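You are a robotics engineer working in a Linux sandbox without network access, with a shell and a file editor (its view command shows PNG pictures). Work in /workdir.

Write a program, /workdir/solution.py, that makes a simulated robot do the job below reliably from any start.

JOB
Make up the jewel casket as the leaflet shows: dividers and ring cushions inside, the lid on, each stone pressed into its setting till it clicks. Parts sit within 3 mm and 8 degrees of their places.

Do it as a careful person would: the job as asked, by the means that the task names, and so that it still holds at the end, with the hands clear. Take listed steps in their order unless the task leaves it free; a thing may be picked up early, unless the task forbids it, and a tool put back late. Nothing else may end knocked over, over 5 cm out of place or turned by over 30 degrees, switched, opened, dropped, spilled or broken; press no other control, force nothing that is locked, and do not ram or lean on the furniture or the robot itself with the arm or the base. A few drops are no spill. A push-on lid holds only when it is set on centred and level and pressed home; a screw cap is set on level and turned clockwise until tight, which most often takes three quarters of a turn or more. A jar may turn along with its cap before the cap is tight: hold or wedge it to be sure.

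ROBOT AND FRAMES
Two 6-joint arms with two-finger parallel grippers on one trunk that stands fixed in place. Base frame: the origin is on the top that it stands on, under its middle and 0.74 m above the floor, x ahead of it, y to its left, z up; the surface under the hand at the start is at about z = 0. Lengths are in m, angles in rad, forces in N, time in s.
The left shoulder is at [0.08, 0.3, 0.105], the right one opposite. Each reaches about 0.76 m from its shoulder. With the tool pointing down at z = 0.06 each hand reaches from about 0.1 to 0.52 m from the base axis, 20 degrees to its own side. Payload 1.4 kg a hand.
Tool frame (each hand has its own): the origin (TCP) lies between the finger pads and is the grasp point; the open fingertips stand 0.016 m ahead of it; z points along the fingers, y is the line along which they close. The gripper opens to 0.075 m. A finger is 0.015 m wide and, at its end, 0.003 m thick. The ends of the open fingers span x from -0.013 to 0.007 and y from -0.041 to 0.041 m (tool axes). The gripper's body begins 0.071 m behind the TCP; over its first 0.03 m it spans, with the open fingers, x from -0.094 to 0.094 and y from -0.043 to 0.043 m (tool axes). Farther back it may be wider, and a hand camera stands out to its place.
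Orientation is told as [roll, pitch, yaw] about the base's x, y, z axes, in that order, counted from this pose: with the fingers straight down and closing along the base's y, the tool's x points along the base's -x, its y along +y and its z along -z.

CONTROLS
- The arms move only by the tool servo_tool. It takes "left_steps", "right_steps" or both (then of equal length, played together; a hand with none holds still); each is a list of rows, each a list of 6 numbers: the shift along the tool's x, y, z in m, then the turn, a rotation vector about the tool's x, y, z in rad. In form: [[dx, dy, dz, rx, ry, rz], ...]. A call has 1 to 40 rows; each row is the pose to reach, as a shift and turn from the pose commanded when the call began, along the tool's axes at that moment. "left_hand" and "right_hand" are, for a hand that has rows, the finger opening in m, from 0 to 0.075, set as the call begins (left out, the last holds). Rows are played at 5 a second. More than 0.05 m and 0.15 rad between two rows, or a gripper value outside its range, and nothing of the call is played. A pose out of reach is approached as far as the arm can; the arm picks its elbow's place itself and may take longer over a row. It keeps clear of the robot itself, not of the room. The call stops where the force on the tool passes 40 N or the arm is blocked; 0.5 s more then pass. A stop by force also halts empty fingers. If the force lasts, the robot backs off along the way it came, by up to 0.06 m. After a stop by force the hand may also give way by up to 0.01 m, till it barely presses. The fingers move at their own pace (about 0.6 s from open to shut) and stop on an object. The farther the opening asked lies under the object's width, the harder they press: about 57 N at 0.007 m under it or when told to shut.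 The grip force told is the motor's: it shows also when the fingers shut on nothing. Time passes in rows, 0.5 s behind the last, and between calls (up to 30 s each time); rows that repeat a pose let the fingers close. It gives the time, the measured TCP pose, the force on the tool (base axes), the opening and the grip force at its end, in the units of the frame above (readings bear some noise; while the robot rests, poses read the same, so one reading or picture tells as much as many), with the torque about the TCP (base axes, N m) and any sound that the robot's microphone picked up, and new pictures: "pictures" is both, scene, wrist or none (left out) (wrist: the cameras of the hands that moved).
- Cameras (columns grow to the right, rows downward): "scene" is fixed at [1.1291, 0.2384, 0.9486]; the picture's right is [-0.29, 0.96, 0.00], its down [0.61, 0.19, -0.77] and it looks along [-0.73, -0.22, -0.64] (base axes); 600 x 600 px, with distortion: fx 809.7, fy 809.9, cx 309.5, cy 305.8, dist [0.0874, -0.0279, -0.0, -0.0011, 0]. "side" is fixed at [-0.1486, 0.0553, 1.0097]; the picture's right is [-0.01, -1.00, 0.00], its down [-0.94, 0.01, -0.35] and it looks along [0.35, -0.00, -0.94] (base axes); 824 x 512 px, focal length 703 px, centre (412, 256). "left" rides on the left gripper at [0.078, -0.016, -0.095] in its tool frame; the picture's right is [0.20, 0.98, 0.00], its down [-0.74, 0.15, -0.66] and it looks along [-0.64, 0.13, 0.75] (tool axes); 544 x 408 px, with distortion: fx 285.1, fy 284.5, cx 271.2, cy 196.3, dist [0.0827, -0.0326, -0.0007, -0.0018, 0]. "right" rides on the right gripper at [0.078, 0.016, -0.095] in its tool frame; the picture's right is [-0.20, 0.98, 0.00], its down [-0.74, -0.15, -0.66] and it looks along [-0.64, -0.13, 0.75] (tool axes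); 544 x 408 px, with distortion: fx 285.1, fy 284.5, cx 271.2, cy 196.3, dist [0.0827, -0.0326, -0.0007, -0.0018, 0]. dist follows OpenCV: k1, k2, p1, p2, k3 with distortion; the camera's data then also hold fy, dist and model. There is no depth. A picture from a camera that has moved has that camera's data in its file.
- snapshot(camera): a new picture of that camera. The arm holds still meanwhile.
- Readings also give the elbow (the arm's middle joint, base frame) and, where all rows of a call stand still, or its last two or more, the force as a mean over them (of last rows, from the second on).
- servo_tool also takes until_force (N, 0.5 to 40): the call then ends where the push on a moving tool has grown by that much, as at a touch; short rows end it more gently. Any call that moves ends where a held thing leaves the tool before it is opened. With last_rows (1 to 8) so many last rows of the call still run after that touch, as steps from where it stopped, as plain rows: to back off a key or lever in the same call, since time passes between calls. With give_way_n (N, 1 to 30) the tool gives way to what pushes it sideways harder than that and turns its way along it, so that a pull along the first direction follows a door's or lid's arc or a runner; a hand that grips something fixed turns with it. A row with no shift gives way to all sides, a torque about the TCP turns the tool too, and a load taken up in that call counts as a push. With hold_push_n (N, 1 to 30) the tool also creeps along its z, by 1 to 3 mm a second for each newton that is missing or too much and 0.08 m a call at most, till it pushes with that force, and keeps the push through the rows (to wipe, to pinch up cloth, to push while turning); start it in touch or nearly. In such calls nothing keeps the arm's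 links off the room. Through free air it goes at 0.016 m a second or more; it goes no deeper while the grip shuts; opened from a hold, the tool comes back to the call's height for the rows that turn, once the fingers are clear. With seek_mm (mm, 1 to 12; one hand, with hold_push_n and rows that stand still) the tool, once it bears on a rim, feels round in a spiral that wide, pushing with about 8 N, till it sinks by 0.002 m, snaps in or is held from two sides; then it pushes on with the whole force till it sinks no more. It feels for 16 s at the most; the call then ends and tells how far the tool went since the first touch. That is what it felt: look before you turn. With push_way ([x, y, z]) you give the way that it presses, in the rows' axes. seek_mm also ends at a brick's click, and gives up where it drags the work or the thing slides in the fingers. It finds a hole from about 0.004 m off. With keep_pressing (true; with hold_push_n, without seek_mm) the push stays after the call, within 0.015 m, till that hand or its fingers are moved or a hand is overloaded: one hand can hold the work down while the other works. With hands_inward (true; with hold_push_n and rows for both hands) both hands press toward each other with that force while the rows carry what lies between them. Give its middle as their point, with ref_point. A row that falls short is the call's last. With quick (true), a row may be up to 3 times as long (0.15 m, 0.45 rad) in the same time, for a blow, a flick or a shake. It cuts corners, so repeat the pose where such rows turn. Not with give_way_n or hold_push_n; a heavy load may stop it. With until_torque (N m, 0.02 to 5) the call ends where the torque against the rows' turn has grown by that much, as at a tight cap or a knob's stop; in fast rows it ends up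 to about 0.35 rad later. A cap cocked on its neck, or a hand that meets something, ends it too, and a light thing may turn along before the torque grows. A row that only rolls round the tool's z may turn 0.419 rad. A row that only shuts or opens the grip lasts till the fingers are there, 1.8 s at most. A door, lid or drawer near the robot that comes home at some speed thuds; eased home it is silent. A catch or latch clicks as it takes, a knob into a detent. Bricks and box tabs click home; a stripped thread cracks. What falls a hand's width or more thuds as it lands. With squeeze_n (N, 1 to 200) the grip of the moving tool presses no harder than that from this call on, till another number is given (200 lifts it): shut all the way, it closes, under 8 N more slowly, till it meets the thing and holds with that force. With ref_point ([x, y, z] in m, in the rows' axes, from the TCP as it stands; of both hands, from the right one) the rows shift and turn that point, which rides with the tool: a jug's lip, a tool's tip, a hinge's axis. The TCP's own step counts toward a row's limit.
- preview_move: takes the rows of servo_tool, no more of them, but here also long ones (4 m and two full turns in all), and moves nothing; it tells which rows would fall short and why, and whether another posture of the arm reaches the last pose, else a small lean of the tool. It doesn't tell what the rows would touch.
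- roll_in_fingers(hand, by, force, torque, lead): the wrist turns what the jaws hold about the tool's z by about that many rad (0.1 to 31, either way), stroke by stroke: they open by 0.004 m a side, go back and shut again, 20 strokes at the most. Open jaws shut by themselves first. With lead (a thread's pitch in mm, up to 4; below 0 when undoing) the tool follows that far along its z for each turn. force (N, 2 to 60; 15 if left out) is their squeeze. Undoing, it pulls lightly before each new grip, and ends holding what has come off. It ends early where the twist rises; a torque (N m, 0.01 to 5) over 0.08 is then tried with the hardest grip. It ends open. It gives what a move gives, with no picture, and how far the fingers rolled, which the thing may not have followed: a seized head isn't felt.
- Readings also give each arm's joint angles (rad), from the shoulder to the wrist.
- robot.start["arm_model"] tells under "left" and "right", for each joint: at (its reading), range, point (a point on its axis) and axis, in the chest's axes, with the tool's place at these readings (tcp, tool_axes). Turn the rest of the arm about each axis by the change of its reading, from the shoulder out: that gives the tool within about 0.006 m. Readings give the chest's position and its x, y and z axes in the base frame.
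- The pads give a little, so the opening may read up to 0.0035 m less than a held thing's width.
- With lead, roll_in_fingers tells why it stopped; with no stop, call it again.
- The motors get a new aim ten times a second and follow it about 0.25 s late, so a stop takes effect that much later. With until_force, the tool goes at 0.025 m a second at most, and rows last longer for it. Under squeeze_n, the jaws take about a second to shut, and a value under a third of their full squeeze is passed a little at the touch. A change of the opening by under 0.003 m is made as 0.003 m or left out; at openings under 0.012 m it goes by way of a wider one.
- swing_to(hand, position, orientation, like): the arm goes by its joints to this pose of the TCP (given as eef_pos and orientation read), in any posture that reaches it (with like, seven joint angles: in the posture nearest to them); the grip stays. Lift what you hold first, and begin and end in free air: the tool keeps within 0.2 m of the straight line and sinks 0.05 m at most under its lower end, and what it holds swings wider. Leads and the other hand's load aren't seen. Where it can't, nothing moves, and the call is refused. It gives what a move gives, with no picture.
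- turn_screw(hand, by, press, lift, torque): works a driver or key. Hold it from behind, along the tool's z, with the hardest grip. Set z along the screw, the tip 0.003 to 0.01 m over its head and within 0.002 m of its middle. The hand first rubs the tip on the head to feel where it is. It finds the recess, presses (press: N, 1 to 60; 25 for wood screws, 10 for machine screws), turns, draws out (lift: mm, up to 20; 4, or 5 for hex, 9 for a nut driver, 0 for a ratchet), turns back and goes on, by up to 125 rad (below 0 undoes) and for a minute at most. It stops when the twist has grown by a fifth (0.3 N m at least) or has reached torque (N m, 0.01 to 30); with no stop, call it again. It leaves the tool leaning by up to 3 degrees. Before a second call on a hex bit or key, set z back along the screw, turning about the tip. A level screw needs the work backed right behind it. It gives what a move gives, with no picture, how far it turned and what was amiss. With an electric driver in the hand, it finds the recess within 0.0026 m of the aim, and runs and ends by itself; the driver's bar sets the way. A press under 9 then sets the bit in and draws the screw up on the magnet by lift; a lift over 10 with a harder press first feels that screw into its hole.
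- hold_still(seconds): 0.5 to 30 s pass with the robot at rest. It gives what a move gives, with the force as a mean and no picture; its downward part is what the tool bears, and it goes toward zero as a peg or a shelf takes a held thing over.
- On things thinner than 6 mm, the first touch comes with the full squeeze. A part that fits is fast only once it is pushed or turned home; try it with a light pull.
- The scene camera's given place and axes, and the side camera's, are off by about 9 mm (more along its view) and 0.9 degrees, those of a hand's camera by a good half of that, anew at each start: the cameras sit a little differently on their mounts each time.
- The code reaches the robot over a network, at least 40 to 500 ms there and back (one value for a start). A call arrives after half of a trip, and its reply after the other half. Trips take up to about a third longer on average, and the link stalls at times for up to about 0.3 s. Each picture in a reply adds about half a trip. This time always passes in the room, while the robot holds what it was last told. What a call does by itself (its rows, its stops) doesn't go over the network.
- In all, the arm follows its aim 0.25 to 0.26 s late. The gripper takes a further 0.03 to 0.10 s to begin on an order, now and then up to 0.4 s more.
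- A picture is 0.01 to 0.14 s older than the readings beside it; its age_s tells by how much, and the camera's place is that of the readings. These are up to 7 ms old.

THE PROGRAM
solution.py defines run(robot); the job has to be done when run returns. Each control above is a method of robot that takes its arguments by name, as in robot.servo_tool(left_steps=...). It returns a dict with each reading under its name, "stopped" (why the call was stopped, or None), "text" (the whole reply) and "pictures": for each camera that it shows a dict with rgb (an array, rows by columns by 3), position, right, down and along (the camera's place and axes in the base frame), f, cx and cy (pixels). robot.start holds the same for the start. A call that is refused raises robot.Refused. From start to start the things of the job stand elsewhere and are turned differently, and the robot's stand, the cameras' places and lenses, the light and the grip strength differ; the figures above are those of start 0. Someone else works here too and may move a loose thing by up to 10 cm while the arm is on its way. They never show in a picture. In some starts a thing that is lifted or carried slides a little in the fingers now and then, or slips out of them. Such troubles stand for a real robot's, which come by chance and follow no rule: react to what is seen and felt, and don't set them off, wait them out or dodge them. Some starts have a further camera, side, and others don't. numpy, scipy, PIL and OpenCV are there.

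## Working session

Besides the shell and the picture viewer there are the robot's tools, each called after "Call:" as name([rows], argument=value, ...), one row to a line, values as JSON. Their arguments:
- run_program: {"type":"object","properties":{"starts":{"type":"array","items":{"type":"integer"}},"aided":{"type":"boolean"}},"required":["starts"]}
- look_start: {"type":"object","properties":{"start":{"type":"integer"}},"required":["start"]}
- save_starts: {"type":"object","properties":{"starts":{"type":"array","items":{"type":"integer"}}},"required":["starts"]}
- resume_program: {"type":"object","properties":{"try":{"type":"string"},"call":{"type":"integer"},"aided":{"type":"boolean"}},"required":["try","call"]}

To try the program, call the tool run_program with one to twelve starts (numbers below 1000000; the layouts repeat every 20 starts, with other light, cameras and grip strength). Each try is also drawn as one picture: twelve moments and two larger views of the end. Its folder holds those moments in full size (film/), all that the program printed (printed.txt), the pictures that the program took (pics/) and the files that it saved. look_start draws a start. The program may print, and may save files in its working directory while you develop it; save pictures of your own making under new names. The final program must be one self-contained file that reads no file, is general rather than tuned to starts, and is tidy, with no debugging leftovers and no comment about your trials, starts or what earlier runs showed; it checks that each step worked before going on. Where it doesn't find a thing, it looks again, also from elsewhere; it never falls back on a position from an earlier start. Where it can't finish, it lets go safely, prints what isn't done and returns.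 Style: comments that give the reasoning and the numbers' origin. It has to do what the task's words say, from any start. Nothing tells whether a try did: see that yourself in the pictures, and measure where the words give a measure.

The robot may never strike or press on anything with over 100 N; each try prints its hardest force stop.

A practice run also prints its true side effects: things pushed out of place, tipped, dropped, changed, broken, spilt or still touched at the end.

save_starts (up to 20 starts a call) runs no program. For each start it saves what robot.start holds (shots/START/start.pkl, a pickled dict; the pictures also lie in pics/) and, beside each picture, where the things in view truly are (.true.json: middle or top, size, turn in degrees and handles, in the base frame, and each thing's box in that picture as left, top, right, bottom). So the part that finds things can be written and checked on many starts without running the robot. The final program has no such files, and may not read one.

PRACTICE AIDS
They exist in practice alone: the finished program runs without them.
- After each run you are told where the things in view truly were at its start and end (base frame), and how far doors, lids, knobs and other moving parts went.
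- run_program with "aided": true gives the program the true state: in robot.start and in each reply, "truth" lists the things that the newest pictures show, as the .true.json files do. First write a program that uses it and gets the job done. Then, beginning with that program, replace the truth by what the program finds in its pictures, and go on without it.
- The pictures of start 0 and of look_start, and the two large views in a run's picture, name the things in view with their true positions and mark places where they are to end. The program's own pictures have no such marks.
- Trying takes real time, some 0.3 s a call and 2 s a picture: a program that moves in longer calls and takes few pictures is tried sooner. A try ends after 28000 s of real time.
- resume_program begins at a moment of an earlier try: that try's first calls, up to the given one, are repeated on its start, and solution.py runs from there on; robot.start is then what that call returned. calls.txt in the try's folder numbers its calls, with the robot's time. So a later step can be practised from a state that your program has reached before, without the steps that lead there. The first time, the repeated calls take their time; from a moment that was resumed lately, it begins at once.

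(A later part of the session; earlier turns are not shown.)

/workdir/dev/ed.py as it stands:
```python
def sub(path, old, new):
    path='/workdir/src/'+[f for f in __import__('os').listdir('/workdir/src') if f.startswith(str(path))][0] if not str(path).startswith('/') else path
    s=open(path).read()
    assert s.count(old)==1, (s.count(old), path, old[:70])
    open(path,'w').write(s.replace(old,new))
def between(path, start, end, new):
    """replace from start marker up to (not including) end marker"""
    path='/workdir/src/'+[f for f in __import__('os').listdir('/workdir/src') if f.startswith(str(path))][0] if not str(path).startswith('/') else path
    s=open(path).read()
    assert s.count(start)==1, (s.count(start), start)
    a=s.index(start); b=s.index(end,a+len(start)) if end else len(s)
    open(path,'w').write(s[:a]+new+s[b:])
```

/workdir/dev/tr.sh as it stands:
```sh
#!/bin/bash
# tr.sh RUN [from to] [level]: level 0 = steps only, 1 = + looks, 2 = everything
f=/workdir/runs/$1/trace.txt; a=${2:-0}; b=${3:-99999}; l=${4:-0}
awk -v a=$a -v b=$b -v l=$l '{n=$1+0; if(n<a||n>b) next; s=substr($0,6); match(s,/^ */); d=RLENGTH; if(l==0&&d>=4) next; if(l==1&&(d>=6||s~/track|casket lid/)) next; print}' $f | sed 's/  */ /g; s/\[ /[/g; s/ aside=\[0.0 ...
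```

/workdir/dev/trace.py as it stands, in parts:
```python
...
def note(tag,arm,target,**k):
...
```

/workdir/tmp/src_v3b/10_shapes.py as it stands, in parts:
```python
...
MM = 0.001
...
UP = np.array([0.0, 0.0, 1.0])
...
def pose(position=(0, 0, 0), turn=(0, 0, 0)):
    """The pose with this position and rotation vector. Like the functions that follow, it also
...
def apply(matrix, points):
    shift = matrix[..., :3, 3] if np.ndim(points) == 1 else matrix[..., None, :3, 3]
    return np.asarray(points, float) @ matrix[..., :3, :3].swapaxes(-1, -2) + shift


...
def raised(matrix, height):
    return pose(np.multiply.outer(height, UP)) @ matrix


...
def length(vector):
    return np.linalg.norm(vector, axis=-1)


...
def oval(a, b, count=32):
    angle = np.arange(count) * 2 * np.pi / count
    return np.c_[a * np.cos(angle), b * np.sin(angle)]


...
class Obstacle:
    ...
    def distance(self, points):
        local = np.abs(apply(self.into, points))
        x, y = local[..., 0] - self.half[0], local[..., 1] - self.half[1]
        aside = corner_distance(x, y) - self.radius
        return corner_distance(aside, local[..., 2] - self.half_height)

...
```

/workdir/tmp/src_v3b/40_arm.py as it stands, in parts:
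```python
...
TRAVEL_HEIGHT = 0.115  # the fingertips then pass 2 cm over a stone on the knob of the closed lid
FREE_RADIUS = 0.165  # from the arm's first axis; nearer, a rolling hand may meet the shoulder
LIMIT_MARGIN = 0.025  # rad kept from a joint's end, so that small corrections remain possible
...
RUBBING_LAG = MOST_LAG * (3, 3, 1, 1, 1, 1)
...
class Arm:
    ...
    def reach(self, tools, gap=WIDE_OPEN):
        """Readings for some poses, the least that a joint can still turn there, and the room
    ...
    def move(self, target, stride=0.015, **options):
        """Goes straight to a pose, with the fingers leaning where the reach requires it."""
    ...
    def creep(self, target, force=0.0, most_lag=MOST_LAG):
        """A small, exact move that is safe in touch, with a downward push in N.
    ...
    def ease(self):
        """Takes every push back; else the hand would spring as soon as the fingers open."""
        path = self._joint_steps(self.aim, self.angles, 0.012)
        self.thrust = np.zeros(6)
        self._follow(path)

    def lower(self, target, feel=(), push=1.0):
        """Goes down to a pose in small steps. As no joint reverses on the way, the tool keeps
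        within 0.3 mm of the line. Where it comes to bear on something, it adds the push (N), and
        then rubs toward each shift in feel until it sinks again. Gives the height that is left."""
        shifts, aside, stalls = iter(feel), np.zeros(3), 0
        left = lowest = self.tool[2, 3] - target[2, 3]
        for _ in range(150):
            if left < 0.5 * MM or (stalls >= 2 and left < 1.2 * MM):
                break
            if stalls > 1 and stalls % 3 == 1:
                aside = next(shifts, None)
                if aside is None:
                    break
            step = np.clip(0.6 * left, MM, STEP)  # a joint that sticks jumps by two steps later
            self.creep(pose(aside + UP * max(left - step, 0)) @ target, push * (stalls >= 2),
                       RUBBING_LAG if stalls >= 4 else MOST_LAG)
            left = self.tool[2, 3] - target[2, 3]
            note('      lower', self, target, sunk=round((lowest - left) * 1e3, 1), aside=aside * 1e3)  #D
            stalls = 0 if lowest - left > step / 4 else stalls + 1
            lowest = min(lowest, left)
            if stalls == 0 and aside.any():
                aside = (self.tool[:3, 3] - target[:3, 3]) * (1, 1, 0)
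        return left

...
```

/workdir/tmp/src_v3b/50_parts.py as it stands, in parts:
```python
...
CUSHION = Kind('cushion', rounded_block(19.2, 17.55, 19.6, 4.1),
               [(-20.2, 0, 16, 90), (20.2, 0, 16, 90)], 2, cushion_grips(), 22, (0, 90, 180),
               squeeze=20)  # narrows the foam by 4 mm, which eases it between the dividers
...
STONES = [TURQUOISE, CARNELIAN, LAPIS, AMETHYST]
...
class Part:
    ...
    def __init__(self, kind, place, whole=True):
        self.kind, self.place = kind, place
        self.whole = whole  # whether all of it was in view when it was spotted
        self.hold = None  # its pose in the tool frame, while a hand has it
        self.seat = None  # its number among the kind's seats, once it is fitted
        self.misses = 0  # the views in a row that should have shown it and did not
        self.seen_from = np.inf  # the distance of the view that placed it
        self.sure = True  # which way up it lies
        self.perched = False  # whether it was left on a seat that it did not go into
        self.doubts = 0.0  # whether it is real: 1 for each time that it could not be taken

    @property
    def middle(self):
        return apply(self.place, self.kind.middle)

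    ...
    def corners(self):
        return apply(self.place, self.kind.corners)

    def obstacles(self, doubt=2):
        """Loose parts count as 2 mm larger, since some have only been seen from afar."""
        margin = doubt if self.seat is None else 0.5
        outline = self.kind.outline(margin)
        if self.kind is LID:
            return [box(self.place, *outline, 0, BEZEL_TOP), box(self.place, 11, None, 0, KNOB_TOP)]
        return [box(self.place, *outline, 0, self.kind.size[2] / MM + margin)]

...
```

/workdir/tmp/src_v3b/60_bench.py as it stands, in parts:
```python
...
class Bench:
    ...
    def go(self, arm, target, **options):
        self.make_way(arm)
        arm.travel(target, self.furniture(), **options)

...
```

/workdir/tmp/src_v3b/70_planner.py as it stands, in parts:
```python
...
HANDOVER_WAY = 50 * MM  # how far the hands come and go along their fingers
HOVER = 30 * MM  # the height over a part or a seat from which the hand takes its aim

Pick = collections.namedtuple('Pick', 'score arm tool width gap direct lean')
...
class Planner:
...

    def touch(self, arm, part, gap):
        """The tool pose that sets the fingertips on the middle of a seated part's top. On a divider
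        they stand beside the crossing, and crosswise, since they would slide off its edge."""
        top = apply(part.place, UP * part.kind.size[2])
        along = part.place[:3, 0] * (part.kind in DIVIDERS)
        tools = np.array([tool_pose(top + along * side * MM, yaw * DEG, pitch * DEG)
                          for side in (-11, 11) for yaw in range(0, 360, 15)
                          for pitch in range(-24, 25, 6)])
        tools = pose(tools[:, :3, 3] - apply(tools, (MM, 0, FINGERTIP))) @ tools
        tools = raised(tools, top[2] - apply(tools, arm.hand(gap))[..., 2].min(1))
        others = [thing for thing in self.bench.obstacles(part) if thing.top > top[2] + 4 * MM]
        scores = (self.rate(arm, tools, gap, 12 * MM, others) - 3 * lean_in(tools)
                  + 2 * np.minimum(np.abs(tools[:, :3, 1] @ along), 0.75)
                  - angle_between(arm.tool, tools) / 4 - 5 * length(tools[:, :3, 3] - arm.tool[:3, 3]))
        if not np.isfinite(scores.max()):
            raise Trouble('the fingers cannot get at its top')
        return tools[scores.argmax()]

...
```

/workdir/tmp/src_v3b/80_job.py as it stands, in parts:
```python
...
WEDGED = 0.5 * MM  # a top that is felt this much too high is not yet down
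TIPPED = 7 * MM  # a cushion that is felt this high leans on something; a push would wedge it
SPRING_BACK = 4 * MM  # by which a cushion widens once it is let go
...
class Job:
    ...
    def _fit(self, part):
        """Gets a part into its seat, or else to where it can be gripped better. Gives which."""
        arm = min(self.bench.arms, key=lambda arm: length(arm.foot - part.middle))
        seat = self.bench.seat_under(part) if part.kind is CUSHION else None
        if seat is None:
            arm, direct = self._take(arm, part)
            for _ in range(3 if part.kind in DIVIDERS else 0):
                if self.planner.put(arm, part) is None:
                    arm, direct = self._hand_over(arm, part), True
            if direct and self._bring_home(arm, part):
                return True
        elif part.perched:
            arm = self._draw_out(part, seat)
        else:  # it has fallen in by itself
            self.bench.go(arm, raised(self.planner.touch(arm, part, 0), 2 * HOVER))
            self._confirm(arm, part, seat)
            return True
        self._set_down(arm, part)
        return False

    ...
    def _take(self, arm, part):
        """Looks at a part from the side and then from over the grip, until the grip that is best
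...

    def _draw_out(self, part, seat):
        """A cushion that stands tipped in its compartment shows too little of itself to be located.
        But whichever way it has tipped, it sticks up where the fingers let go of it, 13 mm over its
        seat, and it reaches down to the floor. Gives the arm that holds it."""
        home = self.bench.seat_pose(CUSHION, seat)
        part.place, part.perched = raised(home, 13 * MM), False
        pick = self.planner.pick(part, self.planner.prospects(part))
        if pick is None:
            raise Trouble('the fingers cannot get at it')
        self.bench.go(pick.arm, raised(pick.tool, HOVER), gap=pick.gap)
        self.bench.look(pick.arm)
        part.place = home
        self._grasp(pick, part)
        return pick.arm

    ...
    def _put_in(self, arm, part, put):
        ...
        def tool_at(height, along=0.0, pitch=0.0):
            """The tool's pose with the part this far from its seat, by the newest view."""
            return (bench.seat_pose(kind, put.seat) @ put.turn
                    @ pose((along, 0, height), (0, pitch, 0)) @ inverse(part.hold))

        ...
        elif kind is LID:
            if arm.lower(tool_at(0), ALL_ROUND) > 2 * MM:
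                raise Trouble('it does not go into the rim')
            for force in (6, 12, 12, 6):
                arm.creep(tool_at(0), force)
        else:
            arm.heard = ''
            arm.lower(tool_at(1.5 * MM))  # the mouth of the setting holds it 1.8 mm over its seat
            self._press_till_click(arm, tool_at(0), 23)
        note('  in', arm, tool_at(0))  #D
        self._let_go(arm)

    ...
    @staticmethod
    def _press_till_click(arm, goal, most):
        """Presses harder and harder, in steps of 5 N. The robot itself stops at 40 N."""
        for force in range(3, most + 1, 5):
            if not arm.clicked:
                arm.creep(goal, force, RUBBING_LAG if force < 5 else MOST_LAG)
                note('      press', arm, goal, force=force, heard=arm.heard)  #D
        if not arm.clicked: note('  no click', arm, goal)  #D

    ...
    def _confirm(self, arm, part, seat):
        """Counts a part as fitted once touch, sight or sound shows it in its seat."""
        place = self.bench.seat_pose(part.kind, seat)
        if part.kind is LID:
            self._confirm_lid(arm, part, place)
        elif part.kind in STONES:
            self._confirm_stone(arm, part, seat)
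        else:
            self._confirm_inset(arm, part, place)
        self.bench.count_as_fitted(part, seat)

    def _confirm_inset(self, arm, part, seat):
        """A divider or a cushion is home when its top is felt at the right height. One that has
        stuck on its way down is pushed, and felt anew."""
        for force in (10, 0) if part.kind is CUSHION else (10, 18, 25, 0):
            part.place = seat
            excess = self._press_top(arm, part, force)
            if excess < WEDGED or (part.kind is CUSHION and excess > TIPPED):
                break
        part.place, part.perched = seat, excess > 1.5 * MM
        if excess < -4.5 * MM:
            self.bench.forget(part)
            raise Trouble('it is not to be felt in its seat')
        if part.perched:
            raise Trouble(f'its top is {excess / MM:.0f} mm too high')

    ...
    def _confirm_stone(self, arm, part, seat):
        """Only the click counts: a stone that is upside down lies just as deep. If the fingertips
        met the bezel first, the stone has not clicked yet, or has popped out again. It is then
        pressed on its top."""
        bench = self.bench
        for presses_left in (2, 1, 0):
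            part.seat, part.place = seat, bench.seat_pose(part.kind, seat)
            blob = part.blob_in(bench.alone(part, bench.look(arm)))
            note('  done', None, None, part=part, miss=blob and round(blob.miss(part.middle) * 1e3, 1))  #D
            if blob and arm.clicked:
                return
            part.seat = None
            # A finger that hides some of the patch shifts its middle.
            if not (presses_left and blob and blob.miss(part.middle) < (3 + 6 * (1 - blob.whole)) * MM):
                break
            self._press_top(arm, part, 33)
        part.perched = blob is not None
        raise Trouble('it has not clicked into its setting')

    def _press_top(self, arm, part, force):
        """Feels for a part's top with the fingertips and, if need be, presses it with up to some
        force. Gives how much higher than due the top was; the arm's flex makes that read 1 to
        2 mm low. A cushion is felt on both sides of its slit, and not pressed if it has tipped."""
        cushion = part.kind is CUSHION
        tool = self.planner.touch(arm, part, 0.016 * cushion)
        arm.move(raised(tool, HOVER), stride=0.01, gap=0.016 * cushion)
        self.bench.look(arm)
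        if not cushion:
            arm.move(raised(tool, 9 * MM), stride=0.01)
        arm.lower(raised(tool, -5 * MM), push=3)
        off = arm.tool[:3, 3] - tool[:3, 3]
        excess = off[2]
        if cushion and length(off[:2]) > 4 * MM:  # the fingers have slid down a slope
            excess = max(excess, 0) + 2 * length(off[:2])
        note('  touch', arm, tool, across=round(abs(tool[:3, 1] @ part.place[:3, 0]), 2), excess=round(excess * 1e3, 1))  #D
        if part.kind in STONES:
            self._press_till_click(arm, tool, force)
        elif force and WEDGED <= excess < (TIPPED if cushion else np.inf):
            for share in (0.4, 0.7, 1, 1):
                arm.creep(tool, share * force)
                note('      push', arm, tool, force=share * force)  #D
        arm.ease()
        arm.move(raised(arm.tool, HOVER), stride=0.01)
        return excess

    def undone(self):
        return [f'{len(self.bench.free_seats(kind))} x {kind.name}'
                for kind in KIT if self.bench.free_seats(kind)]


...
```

```bash
cd /workdir && grep -h -B1 -A9 "  push .*force=4.0" runs/0[2345]*/trace.txt | grep " touch \|fitted\|\*\*" | sed 's/  */ /g' | cut -c1-130 | tail -30; grep -c " push .*force=\(18\|25\)" runs/0[2345]*/trace.txt | grep -v ":0"; grep -h "passed its limit" runs/0*/trace.txt | grep -o "limit at [0-9]* N" | sort | uniq -c; grep -l "passed its limit" runs/0*/trace.txt runs/0*/printed.txt
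```

```text
 368 touch l d[-0.1 0.6 12.8] r[ 0.1 -0.0 -0.0] at[20 1 63] across=0.5 excess=12.8
 386 touch l d[-0.3 -0.5 14.0] r[-0.1 0.0 0.1] at[20 1 65] across=0.5 excess=14.0
 348 touch l d[ 0.3 -0.8 14.4] r[ 0.1 0.0 -0.1] at[-19 -1 65] across=1.0 excess=14.4
 361 touch l d[ 0.8 0.1 16.7] r[ 0.2 -0.1 0.1] at[-19 0 67] across=1.0 excess=16.7
 324 touch l d[ 0.5 -0.4 14.0] r[-0.0 -0.1 -0.0] at[-19 0 65] across=1.0 excess=14.0
 527 touch l d[ 0.2 -1.3 17.6] r[-0.2 -0.1 0.0] at[31 10 68] across=0.0 excess=17.6
 591 touch l d[ 0.1 -0.4 16.8] r[-0.1 -0.0 0.0] at[30 4 67] across=0.0 excess=16.8
 205 touch r d[ 0.2 -0.4 0.5] r[-0.0 -0.2 -0.0] at[ 11 -23 53] across=0.86 excess=0.5
 785 touch r d[ 0.8 0.3 14.1] r[ 0.1 -0.2 0.0] at[-27 11 64] across=1.0 excess=14.1
1251 touch r d[ 0.9 0.5 15.2] r[ 0.2 -0.1 -0.1] at[-28 -9 65] across=1.0 excess=15.2
1701 touch r d[ 1.2 0.1 15.2] r[ 0.1 -0.3 -0.1] at[-26 10 65] across=1.0 excess=15.2
2151 touch r d[ 1.3 0.4 14.5] r[ 0.1 -0.3 -0.1] at[-26 10 65] across=1.0 excess=14.5
2623 touch r d[ 0.6 0.2 14.5] r[ 0.0 0.0 -0.0] at[-28 11 65] across=1.0 excess=14.5
3087 touch r d[ 0.4 0.4 14.6] r[ 0.1 -0.1 0.1] at[-28 11 65] across=1.0 excess=14.6
3551 touch r d[ 1.8 -0.3 14.2] r[-0.0 -0.0 0.0] at[-27 -10 64] across=1.0 excess=14.2
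4011 touch r d[ 0.7 0.1 14.3] r[-0.1 -0.1 -0.0] at[-27 11 64] across=1.0 excess=14.3
4460 touch r d[ 0.0 0.2 14.2] r[ 0.1 -0.1 0.4] at[-29 11 64] across=1.0 excess=14.2
4910 touch r d[ 0.4 0.3 14.8] r[-0.0 -0.4 -0.0] at[-28 -9 65] across=1.0 excess=14.8
5369 touch r d[ 0.7 0.1 14.8] r[ 0.0 -0.1 0.0] at[-28 -9 65] across=1.0 excess=14.8
5816 touch r d[ 1.0 0.0 14.4] r[-0.0 -0.3 -0.0] at[-26 -10 65] across=1.0 excess=14.4
 491 touch l d[ 0.3 0.0 15.4] r[ 0.0 -0.1 0.1] at[-6 -8 66] across=1.0 excess=15.4
 824 touch l d[-0.7 -0.0 15.9] r[-0.0 -0.0 0.0] at[ 11 -11 67] across=0.0 excess=15.9
 363 touch l d[ 0.2 -0.3 4.1] r[-0.2 -0.1 -0.1] at[11 22 57] across=0.86 excess=4.1
 369 ** short divider: the fingers cannot get at its top
 579 touch r d[0.8 0.1 9.9] r[ 0.0 -0.0 0.0] at[13 24 62] across=0.87 excess=9.9
 585 ** short divider: the fingers cannot get at its top
 677 touch r d[ 0.1 -0.1 0.7] r[ 0.0 -0.1 0.0] at[12 22 53] across=0.86 excess=0.7
runs/054_start262/trace.txt:2
runs/054_start267/trace.txt:48
runs/054_start268/trace.txt:2
runs/057_start287/trace.txt:4
      2 limit at 63 N
runs/059_start288/trace.txt
runs/008_start8/printed.txt
runs/010_start7/printed.txt
runs/059_start288/printed.txt
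```

```bash
cd /workdir && cat > tmp/e.py <<'EOF'
import sys; sys.path.insert(0,'dev')
from ed import *
sub(80,"self._press_till_click(arm, tool_at(0), 23)","self._press_till_click(arm, tool_at(0))")
sub(80,'''    def _press_till_click(arm, goal, most):
        """Presses harder and harder, in steps of 5 N. The robot itself stops at 40 N."""
        for force in range(3, most + 1, 5):
''','''    def _press_till_click(arm, goal):
        """Presses harder and harder. A setting takes 10 to 17 N; a much harder push would only make
        the hand strike the lid, if it slid off a stone that is cocked."""
        for force in (3, 8, 13, 18, 23):
''')
sub(80,"TIPPED = 7 * MM  # a cushion that is felt this high leans on something; a push would wedge it","TIPPED = 7 * MM  # a part that is felt this high leans on something; a push would wedge it")
between(80,"        for force in (10, 0) if part.kind is CUSHION","        part.place, part.perched = seat","""        for push in (True, False):
            part.place = seat
            excess = self._press_top(arm, part, push)
            if not WEDGED <= excess < TIPPED:
                break
""")
sub(80,"for presses_left in (2, 1, 0):","for push in (True, False):")
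sub(80,"if not (presses_left and blob and","if not (push and blob and")
sub(80,"self._press_top(arm, part, 33)","self._press_top(arm, part, True)")
sub(80,'''    def _press_top(self, arm, part, force):
        """Feels for a part's top with the fingertips and, if need be, presses it with up to some
        force. Gives how much higher than due the top was; the arm's flex makes that read 1 to
        2 mm low. A cushion is felt on both sides of its slit, and not pressed if it has tipped."""
''','''    def _feel_top(self, arm, part):
        """Sets the fingertips on a part's top; on a cushion, to both sides of its slit. Gives the
        pose at which they should touch, and how much higher they did. The arm's flex makes that
        read 1 to 2 mm low."""
''')
between(80,"        if part.kind in STONES:\n            self._press_till_click(arm, tool, force)","    def undone(self)",'''        return tool, excess

''')
sub(80,'''            excess = self._press_top(arm, part, push)
            if not WEDGED <= excess < TIPPED:
                break
''','''            tool, excess = self._feel_top(arm, part)
            stuck = push and WEDGED <= excess < TIPPED
            for force in (4, 7, 10, 10) if stuck else ():
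                arm.creep(tool, force)
                note('      push', arm, tool, force=force)  #D
            arm.lift_off()
            if not stuck:
                break
''')
sub(80,'''            self._press_top(arm, part, True)
''','''            self._press_till_click(arm, self._feel_top(arm, part)[0])
            arm.lift_off()
''')
sub(40,'''    def lower(self, target''','''    def lift_off(self):
        self.ease()
        self.move(raised(self.tool, HOVER), stride=0.01)

    def lower(self, target''')
sub(70,"HOVER = 30 * MM  # the height over a part or a seat from which the hand takes its aim\n","")
sub(40,"FREE_RADIUS = 0.165","HOVER = 30 * MM  # the height over a part or a seat from which the hand takes its aim\nFREE_RADIUS = 0.165")

# drag fallback
sub(50,"        self.doubts = 0.0  # whether it is real: 1 for each time that it could not be taken\n","        self.doubts = 0.0  # whether it is real: 1 for each time that no grip was found\n        self.fumbles = 0  # the tries in a row that did not get it off its place\n")
sub(80,'''        if seat is None:
            arm, direct = self._take(arm, part)
''','''        if seat is None:
            if part.fumbles >= 2 and (isinstance(part, FallenDivider) or part.kind in STONES):
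                self._drag_clear(arm, part)
            part.fumbles += not part.perched
            arm, direct = self._take(arm, part)
            part.fumbles = 0
''')
sub(80,'''    def _draw_out(self, part, seat):''','''    def _drag_clear(self, arm, part):
        """A part that lies close to a wall leaves no room for a finger. It is dragged away by the
        fingertips, which grip its top better than its floor does."""
        part.fumbles = 0
        shift = self.planner.way_out(arm, part)
        self.bench.go(arm, raised(self.planner.touch(arm, part, 0), 2 * HOVER))
        self._feel_top(arm, part)
        start = arm.tool
        for share in np.linspace(0, 1, 9):
            arm.creep(pose(shift * share) @ start, 3, RUBBING_LAG)
            note('      drag', arm, start)  #D
        part.place, part.seen_from = pose((arm.tool - start)[:3, 3] * (1, 1, 0)) @ part.place, np.inf
        note('  dragged', arm, start, shift=shift * 1e3, part=part)  #D
        arm.lift_off()
        self.shunned = []

    def _draw_out(self, part, seat):''')
sub(70,'''    def touch(self, arm, part, gap):
        """The tool pose that sets the fingertips on the middle of a seated part's top. On a divider
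        they stand beside the crossing, and crosswise, since they would slide off its edge."""
        top = apply(part.place, UP * part.kind.size[2])
''','''    def way_out(self, arm, part):
        """The shift of 15 mm that gains a part the most room, and then the easiest reach."""
        shifts = np.c_[oval(15 * MM, 15 * MM, 24), np.zeros(24)]
        room = np.min([thing.distance(part.middle + shifts) for thing in self.bench.obstacles(part)
                       if thing.top > part.middle[2]], 0)
        strain = np.abs(length(part.middle + shifts - arm.foot) - 0.28)
        return shifts[np.argmax(np.minimum(room, 0.035) - strain / 5)]

    def touch(self, arm, part, gap):
        """The tool pose that sets the fingertips on the middle of a part's top. On a divider they
        stand beside the crossing, and crosswise, since they would slide off its edge."""
        top = np.r_[part.middle[:2], part.corners[:, 2].max()]
''')
EOF
python3 tmp/e.py && grep -n "_press_top" src/* dev/x*.py; bash dev/build.sh x12; sed -n '/def _confirm_inset/,/def undone/p' src/80_job.py
```

```text
2947 solution.py
    def _confirm_inset(self, arm, part, seat):
        """A divider or a cushion is home when its top is felt at the right height. One that has
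        stuck on its way down is pushed, and felt anew."""
        for push in (True, False):
            part.place = seat
            tool, excess = self._feel_top(arm, part)
            stuck = push and WEDGED <= excess < TIPPED
            for force in (4, 7, 10, 10) if stuck else ():
                arm.creep(tool, force)
                note('      push', arm, tool, force=force)  #D
            arm.lift_off()
            if not stuck:
                break
        part.place, part.perched = seat, excess > 1.5 * MM
        if excess < -4.5 * MM:
            self.bench.forget(part)
            raise Trouble('it is not to be felt in its seat')
        if part.perched:
            raise Trouble(f'its top is {excess / MM:.0f} mm too high')

    def _confirm_lid(self, arm, part, seat):
        part.place = seat
        if not part.locate([self.bench.look(arm)], [box(seat, 1, 1, -1, 0)]):
            raise Trouble('it is not to be seen on the casket')
        note('  lid', None, None, off=to_twist(inverse(seat) @ part.place) * np.r_[[1e3] * 3, [1 / DEG] * 3])  #D
        if length((part.place - seat)[:3, 3]) > 2.5 * MM or angle_between(part.place, seat) > 2 * DEG:
            raise Trouble('it does not sit in the rim')
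        self.bench.lid = part

    def _confirm_stone(self, arm, part, seat):
        """Only the click counts: a stone that is upside down lies just as deep. If the fingertips
        met the bezel first, the stone has not clicked yet, or has popped out again. It is then
        pressed on its top."""
        bench = self.bench
        for push in (True, False):
            part.seat, part.place = seat, bench.seat_pose(part.kind, seat)
            blob = part.blob_in(bench.alone(part, bench.look(arm)))
            note('  done', None, None, part=part, miss=blob and round(blob.miss(part.middle) * 1e3, 1))  #D
            if blob and arm.clicked:
                return
            part.seat = None
            # A finger that hides some of the patch shifts its middle.
            if not (push and blob and blob.miss(part.middle) < (3 + 6 * (1 - blob.whole)) * MM):
                break
            self._press_till_click(arm, self._feel_top(arm, part)[0])
            arm.lift_off()
        part.perched = blob is not None
        raise Trouble('it has not clicked into its setting')

    def _feel_top(self, arm, part):
        """Sets the fingertips on a part's top; on a cushion, to both sides of its slit. Gives the
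        pose at which they should touch, and how much higher they did. The arm's flex makes that
        read 1 to 2 mm low."""
        cushion = part.kind is CUSHION
        tool = self.planner.touch(arm, part, 0.016 * cushion)
        arm.move(raised(tool, HOVER), stride=0.01, gap=0.016 * cushion)
        self.bench.look(arm)
        if not cushion:
            arm.move(raised(tool, 9 * MM), stride=0.01)
        arm.lower(raised(tool, -5 * MM), push=3)
        off = arm.tool[:3, 3] - tool[:3, 3]
        excess = off[2]
        if cushion and length(off[:2]) > 4 * MM:  # the fingers have slid down a slope
            excess = max(excess, 0) + 2 * length(off[:2])
        note('  touch', arm, tool, across=round(abs(tool[:3, 1] @ part.place[:3, 0]), 2), excess=round(excess * 1e3, 1))  #D
        return tool, excess

    def undone(self):
```

Call:
run_program(starts=[276,277], aided=true)

```text
start 276: the program ran to its end; ended at 703 s after 539 calls; force stops 0; side effects: none; picture: runs/060_start276/film.png
truly, at the start (base frame, m): long divider middle [0.18, 0.102, 0.023], turned -90.0 degrees; short divider middle [0.275, 0.037, 0.023], turned 0.0 degrees; short divider middle [0.275, 0.092, 0.023], turned 0.0 degrees; ring cushion middle [0.294, 0.195, 0.022], turned -122.0 degrees; ring cushion middle [0.401, 0.175, 0.018], turned -5.0 degrees; casket lid middle [0.327, -0.273, 0.027], turned -90.0 degrees; round turquoise stone middle [0.169, -0.13, 0.019], turned 14.0 degrees; round turquoise stone middle [0.143, -0.189, 0.019], turned 159.0 degrees; round turquoise stone middle [0.259, -0.273, 0.019], turned 18.0 degrees; round turquoise stone middle [0.223, -0.192, 0.019], turned 118.0 degrees; oval carnelian stone middle [0.185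, -0.191, 0.019], turned 92.0 degrees; oval carnelian stone middle [0.366, -0.43, 0.007], turned 38.0 degrees; square lapis stone middle [0.19, -0.435, 0.007], turned -83.0 degrees; square lapis stone middle [0.164, -0.405, 0.019], turned -117.0 degrees; round amethyst stone middle [0.325, -0.395, 0.019], turned 77.0 degrees; casket leaflet middle [0.521, -0.123, 0.133], turned -91.0 degrees
truly, at the end (base frame, m): long divider middle [0.265, -0.098, 0.027], turned -90.0 degrees; short divider middle [0.265, -0.076, 0.027], turned 0.0 degrees; short divider middle [0.265, -0.12, 0.027], turned 180.0 degrees; ring cushion middle [0.294, 0.195, 0.022], turned -122.0 degrees; ring cushion middle [0.401, 0.175, 0.017], turned -4.0 degrees; casket lid middle [0.327, -0.273, 0.027], turned -90.0 degrees; round turquoise stone middle [0.169, -0.13, 0.019], turned 14.0 degrees; round turquoise stone middle [0.143, -0.189, 0.019], turned 159.0 degrees; round turquoise stone middle [0.259, -0.273, 0.019], turned 18.0 degrees; round turquoise stone middle [0.223, -0.192, 0.019], turned 118.0 degrees; oval carnelian stone middle [0.185, -0.191, 0.019], turned 92.0 degrees; oval carnelian stone middle [0.366, -0.43, 0.007], turned 38.0 degrees; square lapis stone middle [0.19, -0.435, 0.007], turned -83.0 degrees; square lapis stone middle [0.164, -0.405, 0.019], turned -117.0 degrees; round amethyst stone middle [0.325, -0.395, 0.019], turned 76.0 degrees; nail brush middle [0.412, 0.6, 0.177], turned -90.0 degrees
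64 drop long divider [-85.0 189.0 101.0]
133 long divider: it does not clear the rim
148 long divider: it does not clear the rim
253 drop short divider [ 20.0 136.0  67.0]
409 drop short divider [ 27.0  41.0 120.0]
calls 540 pics 61 cpu 53

start 277: the program ran to its end; ended at 4206 s after 4182 calls; force stops 0; side effects: none; picture: runs/060_start277/film.png
truly, at the start (base frame, m): long divider middle [0.23, 0.202, 0.023], turned -90.0 degrees; short divider middle [0.325, 0.137, 0.023], turned 0.0 degrees; short divider middle [0.325, 0.192, 0.023], turned 0.0 degrees; ring cushion middle [0.387, 0.252, 0.022], turned -2.0 degrees; ring cushion middle [0.224, 0.321, 0.019], turned 46.0 degrees; casket lid middle [0.377, -0.173, 0.027], turned -90.0 degrees; round turquoise stone middle [0.22, -0.021, 0.019], turned -65.0 degrees; round turquoise stone middle [0.197, -0.202, 0.019], turned 16.0 degrees; round turquoise stone middle [0.425, -0.299, 0.019], turned -147.0 degrees; round turquoise stone middle [0.384, -0.287, 0.019], turned -109.0 degrees; oval carnelian stone middle [0.158, -0.156, 0.007], turned -152.0 degrees; oval carnelian stone middle [0.26, -0.241, 0.019], turned 41.0 degrees; square lapis stone middle [0.342, -0.328, 0.007], turned 132.0 degrees; square lapis stone middle [0.433, -0.262, 0.019], turned -99.0 degrees; round amethyst stone middle [0.33, -0.294, 0.019], turned -5.0 degrees; casket body middle [0.315, 0.002, 0.029], turned -90.0 degrees
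truly, at the end (base frame, m): long divider middle [0.304, 0.004, 0.029], turned -89.0 degrees; short divider middle [0.294, 0.242, 0.023], turned 20.0 degrees; short divider middle [0.324, 0.192, 0.023], turned 0.0 degrees; ring cushion middle [0.386, 0.252, 0.022], turned -2.0 degrees; ring cushion middle [0.223, 0.327, 0.017], turned 48.0 degrees; casket lid middle [0.376, -0.173, 0.027], turned -90.0 degrees; round turquoise stone middle [0.219, -0.021, 0.019], turned -65.0 degrees; round turquoise stone middle [0.196, -0.202, 0.019], turned 16.0 degrees; round turquoise stone middle [0.424, -0.299, 0.019], turned -147.0 degrees; round turquoise stone middle [0.383, -0.287, 0.019], turned -109.0 degrees; oval carnelian stone middle [0.158, -0.156, 0.007], turned -152.0 degrees; oval carnelian stone middle [0.259, -0.241, 0.019], turned 41.0 degrees; square lapis stone middle [0.342, -0.328, 0.007], turned 132.0 degrees; square lapis stone middle [0.432, -0.262, 0.019], turned -99.0 degrees; round amethyst stone middle [0.329, -0.294, 0.019], turned -5.0 degrees; casket body middle [0.314, 0.003, 0.029], turned -90.0 degrees
ts
1132 short divider: it does not go into its slots
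1242 short divider: it does not go into its slots
1294 short divider: it does not go into its slots
1352 short divider: it does not go into its slots
1426 short divider: it does not go into its slots
1497 short divider: it does not go into its slots
1593 short divider: it does not go into its slots
1659 short divider: it does not go into its slots
1724 short divider: it does not go into its slots
1779 short divider: it does not go into its slots
1843 short divider: it does not go into its slots
1943 short divider: it does not go into its slots
1995 short divider: it does not go into its slots
2048 short divider: it does not go into its slots
2100 short divider: it does not go into its slots
2151 short divider: it does not go into its slots
2248 short divider: it does not go into its slots
2300 short divider: it does not go into its slots
2370 short divider: it does not go into its slots
2437 short divider: it does not go into its slots
2489 short divider: it does not go into its slots
2576 short divider: it does not go into its slots
2627 short divider: it does not go into its slots
2678 short divider: it does not go into its slots
2732 short divider: it does not go into its slots
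2795 short divider: it does not go into its slots
2890 short divider: it does not go into its slots
2950 short divider: it does not go into its slots
3021 short divider: it does not go into its slots
3080 short divider: it does not go into its slots
3133 short divider: it does not go into its slots
3232 short divider: it does not go into its slots
3283 short divider: it does not go into its slots
3344 short divider: it does not go into its slots
3418 short divider: it does not go into its slots
3491 short divider: it does not go into its slots
3588 short divider: it does not go into its slots
3655 short divider: it does not go into its slots
3710 short divider: it does not go into its slots
3766 short divider: it does not go into its slots
3831 short divider: it does not go into its slots
3924 short divider: it does not go into its slots
3984 short divider: it does not go into its slots
4039 short divider: it does not go into its slots
4105 short divider: it does not go into its slots
4156 short divider: it does not go into its slots
4176 Stopped, because the short divider could not be fitted. Not fitted: 2 x short divider, 2 x cushion, 1 x lid, 4 x turquoise, 2 x carnelian, 2 x lapis, 1 x amethyst.
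calls 4183 pics 265 cpu 244
```

```bash
cd /workdir; bash dev/tr.sh 060_start277 58 330 1 | grep -v "fallen views\|mount\|in hand" | cut -c1-165 | head -60; echo; bash dev/tr.sh 060_start276 95 175 1 | grep -v "fallen views\|mount" | cut -c1-175 | head -30
```

```text
 58 hold est[-85.2 199.9 22.9] y-91 t0 true[-85 200 23] y-90 t0 slid=[-0.6 0.2 -0.2 -0.0 -0.2 -0.0] gap=2.0
 59 put l d[-86.1 200.0 13.6] r[0.4 0.1 -0.3] at[-86 212 52] seat=0
 63 ** drop long divider [-1.0 13.0 95.0]
 63 ** long divider: dropped (fitted)
 82 touch l d[-0.1 -0.1 -3.3] r[0.1 0.1 0.1] at[-1 10 49] across=0.91 excess=-3.3
 84 ** long divider: fitted
 84 take kind=short divider at=[9.8 135.0 23.1]
 84 pick l d[-22.3 -124.8 12.3] r[-0.1 0.2 -150.1] at[-1 10 77] est[9.8 135.0 23.1] y180 t0 true[10 135 23] y0 t0 score=3.21 lean=0 gap=19.0
 89 pick l d[-12.5 0.9 1.2] r[-35.3 -21.1 -116.3] at[9 136 66] est[9.8 135.2 23.1] y-180 t0 true[10 135 23] y0 t0 score=3.21 lean=0 gap=19.0
 94 locate kind=short divider tilt=0.1 n=126 share=0.83 q=0.78
 94 pick l d[-0.4 1.0 -0.2] r[0.0 0.1 0.4] at[22 136 64] est[10.1 135.1 23.0] y-180 t0 true[10 135 23] y0 t0 score=3.63 lean=0 gap=19.0
 103 closed l d[-0.0 -0.0 -0.9] r[-0.1 -0.2 0.0] at[22 135 34] gap=2.2 width=3.0
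 105 hold est[10.3 135.3 23.1] y-180 t0 true[10 135 23] y0 t0 slid=[-0.3 0.2 -0.0 -0.0 -0.6 0.0] gap=2.0
 106 put l d[8.1 114.1 12.0] r[0.0 0.5 -0.3] at[21 136 50] seat=1
 108 ** drop short divider [22.0 135.0 117.0]
 108 ** short divider: dropped (fitted)
 113 spot kind=short divider scores=[0.57, 0.54, 0.5] at=[11.5 137.0 16.0]
 113 notch est[11.0 135.7 21.3] y-0 t1 true[11 135 23] y0 t0 darker=-0.16
 113 new kind=short divider at=[11.0 135.7 21.3]
 113 take kind=short divider at=[11.0 135.7 21.3]
 113 pick r d[-101.3 -531.9 96.1] r[-8.0 3.3 144.9] at[-103 -396 159] est[11.0 135.7 21.3] y-0 t1 true[11 135 23] y0 t0 score=2.93 lean=6 gap=19.0
 119 notch est[9.9 135.5 23.4] y-0 t0 true[11 135 23] y0 t0 darker=0.1
 119 notch est[9.9 135.5 23.4] y-0 t0 true[11 135 23] y0 t0 darker=0.1
 119 pick r d[-20.5 1.7 -3.3] r[-0.0 -10.2 0.2] at[11 137 61] est[9.9 135.5 23.4] y-0 t0 true[11 135 23] y0 t0 score=2.93 lean=24 gap=19.0
 124 notch est[10.6 135.4 23.4] y-0 t1 true[11 135 23] y0 t0 darker=0.1
 124 notch est[9.8 135.4 23.6] y-0 t0 true[11 135 23] y0 t0 darker=0.12
 124 pick r d[-0.9 0.1 2.6] r[2.0 -1.2 0.5] at[31 135 67] est[9.8 135.4 23.6] y-0 t0 true[11 135 23] y0 t0 score=3.24 lean=24 gap=19.0
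 129 notch est[10.6 135.8 22.6] y1 t1 true[11 135 23] y0 t0 darker=-0.35
 129 notch est[10.6 135.4 22.8] y-0 t0 true[11 135 23] y0 t0 darker=0.39
 129 pick l d[-110.5 262.6 96.8] r[-7.4 23.1 33.7] at[-88 398 161] est[10.6 135.4 22.8] y-0 t0 true[11 135 23] y0 t0 score=2.85 lean=24 gap=19.0
 136 notch est[11.1 135.0 23.0] y0 t0 true[11 135 23] y0 t0 darker=0.11
 136 notch est[11.1 135.1 22.8] y-0 t0 true[11 135 23] y0 t0 darker=0.4
 136 pick l d[0.8 -1.3 0.3] r[-0.3 0.0 -0.1] at[24 134 65] est[11.1 135.1 22.8] y-0 t0 true[11 135 23] y0 t0 score=3.24 lean=24 gap=19.0
 150 closed l d[-0.4 0.1 -0.0] r[0.0 0.2 0.1] at[22 135 34] gap=2.0 width=3.0
 152 hold est[10.8 134.9 22.7] y-0 t0 true[11 135 23] y0 t0 slid=[-0.3 0.0 -0.2 -0.1 0.0 -0.0] gap=2.0
 153 put l d[10.3 113.5 13.4] r[0.1 0.2 -0.6] at[23 135 52] seat=1
 158 hold est[0.9 21.8 83.5] y1 t0 true[1 22 84] y1 t0 slid=[-0.3 0.0 -0.1 0.0 -0.2 -0.0] gap=2.0
 161 hold est[0.3 23.1 67.9] y0 t0 true[0 23 68] y0 t0 slid=[0.1 -0.2 -0.9 -0.1 0.3 -0.0] gap=2.0
 178 wider share=0.55 wider=0.55
 203 ** short divider: it does not go into its slots
 205 put l d[-0.4 0.6 70.6] r[0.8 -0.1 -0.2] at[11 23 110] seat=1
 210 hold est[1.1 21.0 87.3] y0 t0 true[0 20 88] y0 t0 slid=[-0.1 0.2 0.0 0.1 -0.6 0.0] gap=2.0
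 213 hold est[-0.3 22.4 69.4] y0 t0 true[-1 22 70] y0 t0 slid=[0.5 -0.1 -0.8 -0.1 0.5 -0.0] gap=2.0
 261 ** short divider: it does not go into its slots
 263 put l d[-0.0 -0.8 72.5] r[0.2 0.6 -0.0] at[11 21 111] seat=1
 267 hold est[0.1 21.8 88.2] y0 t0 true[0 22 89] y0 t0 slid=[-0.2 0.2 0.1 0.1 -0.4 0.0] gap=2.0
 270 hold est[0.4 22.4 71.1] y0 t0 true[0 22 71] y0 t0 slid=[0.2 -0.1 -0.6 -0.1 0.4 -0.0] gap=2.0
 327 ** short divider: it does not go into its slots
 329 put l d[-0.5 0.8 71.6] r[1.5 0.3 -0.0] at[11 23 110] seat=1

 98 in hand n=48 share=1.0 q=0.93
 98 hold est[-0.1 2.2 79.1] y90 t1 true[0 3 81] y-90 t1 slid=[0.9 0.1 -1.2 0.1 0.8 -0.0] gap=2.1
 101 in hand n=48 share=1.0 q=0.95
 101 hold est[-0.0 -0.5 73.6] y90 t0 true[0 0 75] y-90 t0 slid=[0.8 0.1 -1.0 0.1 0.8 -0.0] gap=2.1
 133 ** long divider: it does not clear the rim
 135 put l d[-0.5 0.9 81.0] r[-1.6 -0.5 0.0] at[0 14 120] seat=0
 139 in hand n=48 share=1.0 q=0.94
 139 hold est[0.6 1.8 78.9] y90 t1 true[0 3 80] y-90 t1 slid=[0.9 0.1 -1.3 0.1 0.9 -0.0] gap=2.1
 142 in hand n=48 share=1.0 q=0.93
 142 hold est[1.4 0.5 72.1] y90 t0 true[1 1 74] y-90 t0 slid=[1.0 0.0 -1.3 0.1 1.0 -0.0] gap=2.1
 148 ** long divider: it does not clear the rim
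 150 put l d[-0.4 0.1 83.5] r[-3.9 -0.4 0.1] at[0 13 122] seat=0
 154 in hand n=48 share=1.0 q=0.95
 154 hold est[-0.4 1.8 81.0] y90 t1 true[-1 2 82] y-90 t1 slid=[0.9 0.0 -1.2 0.2 1.0 -0.0] gap=2.1
 157 in hand n=48 share=1.0 q=0.94
 157 hold est[0.1 0.8 70.7] y90 t0 true[-1 1 72] y-90 t1 slid=[0.9 0.1 -1.2 0.1 0.9 -0.0] gap=2.1
```

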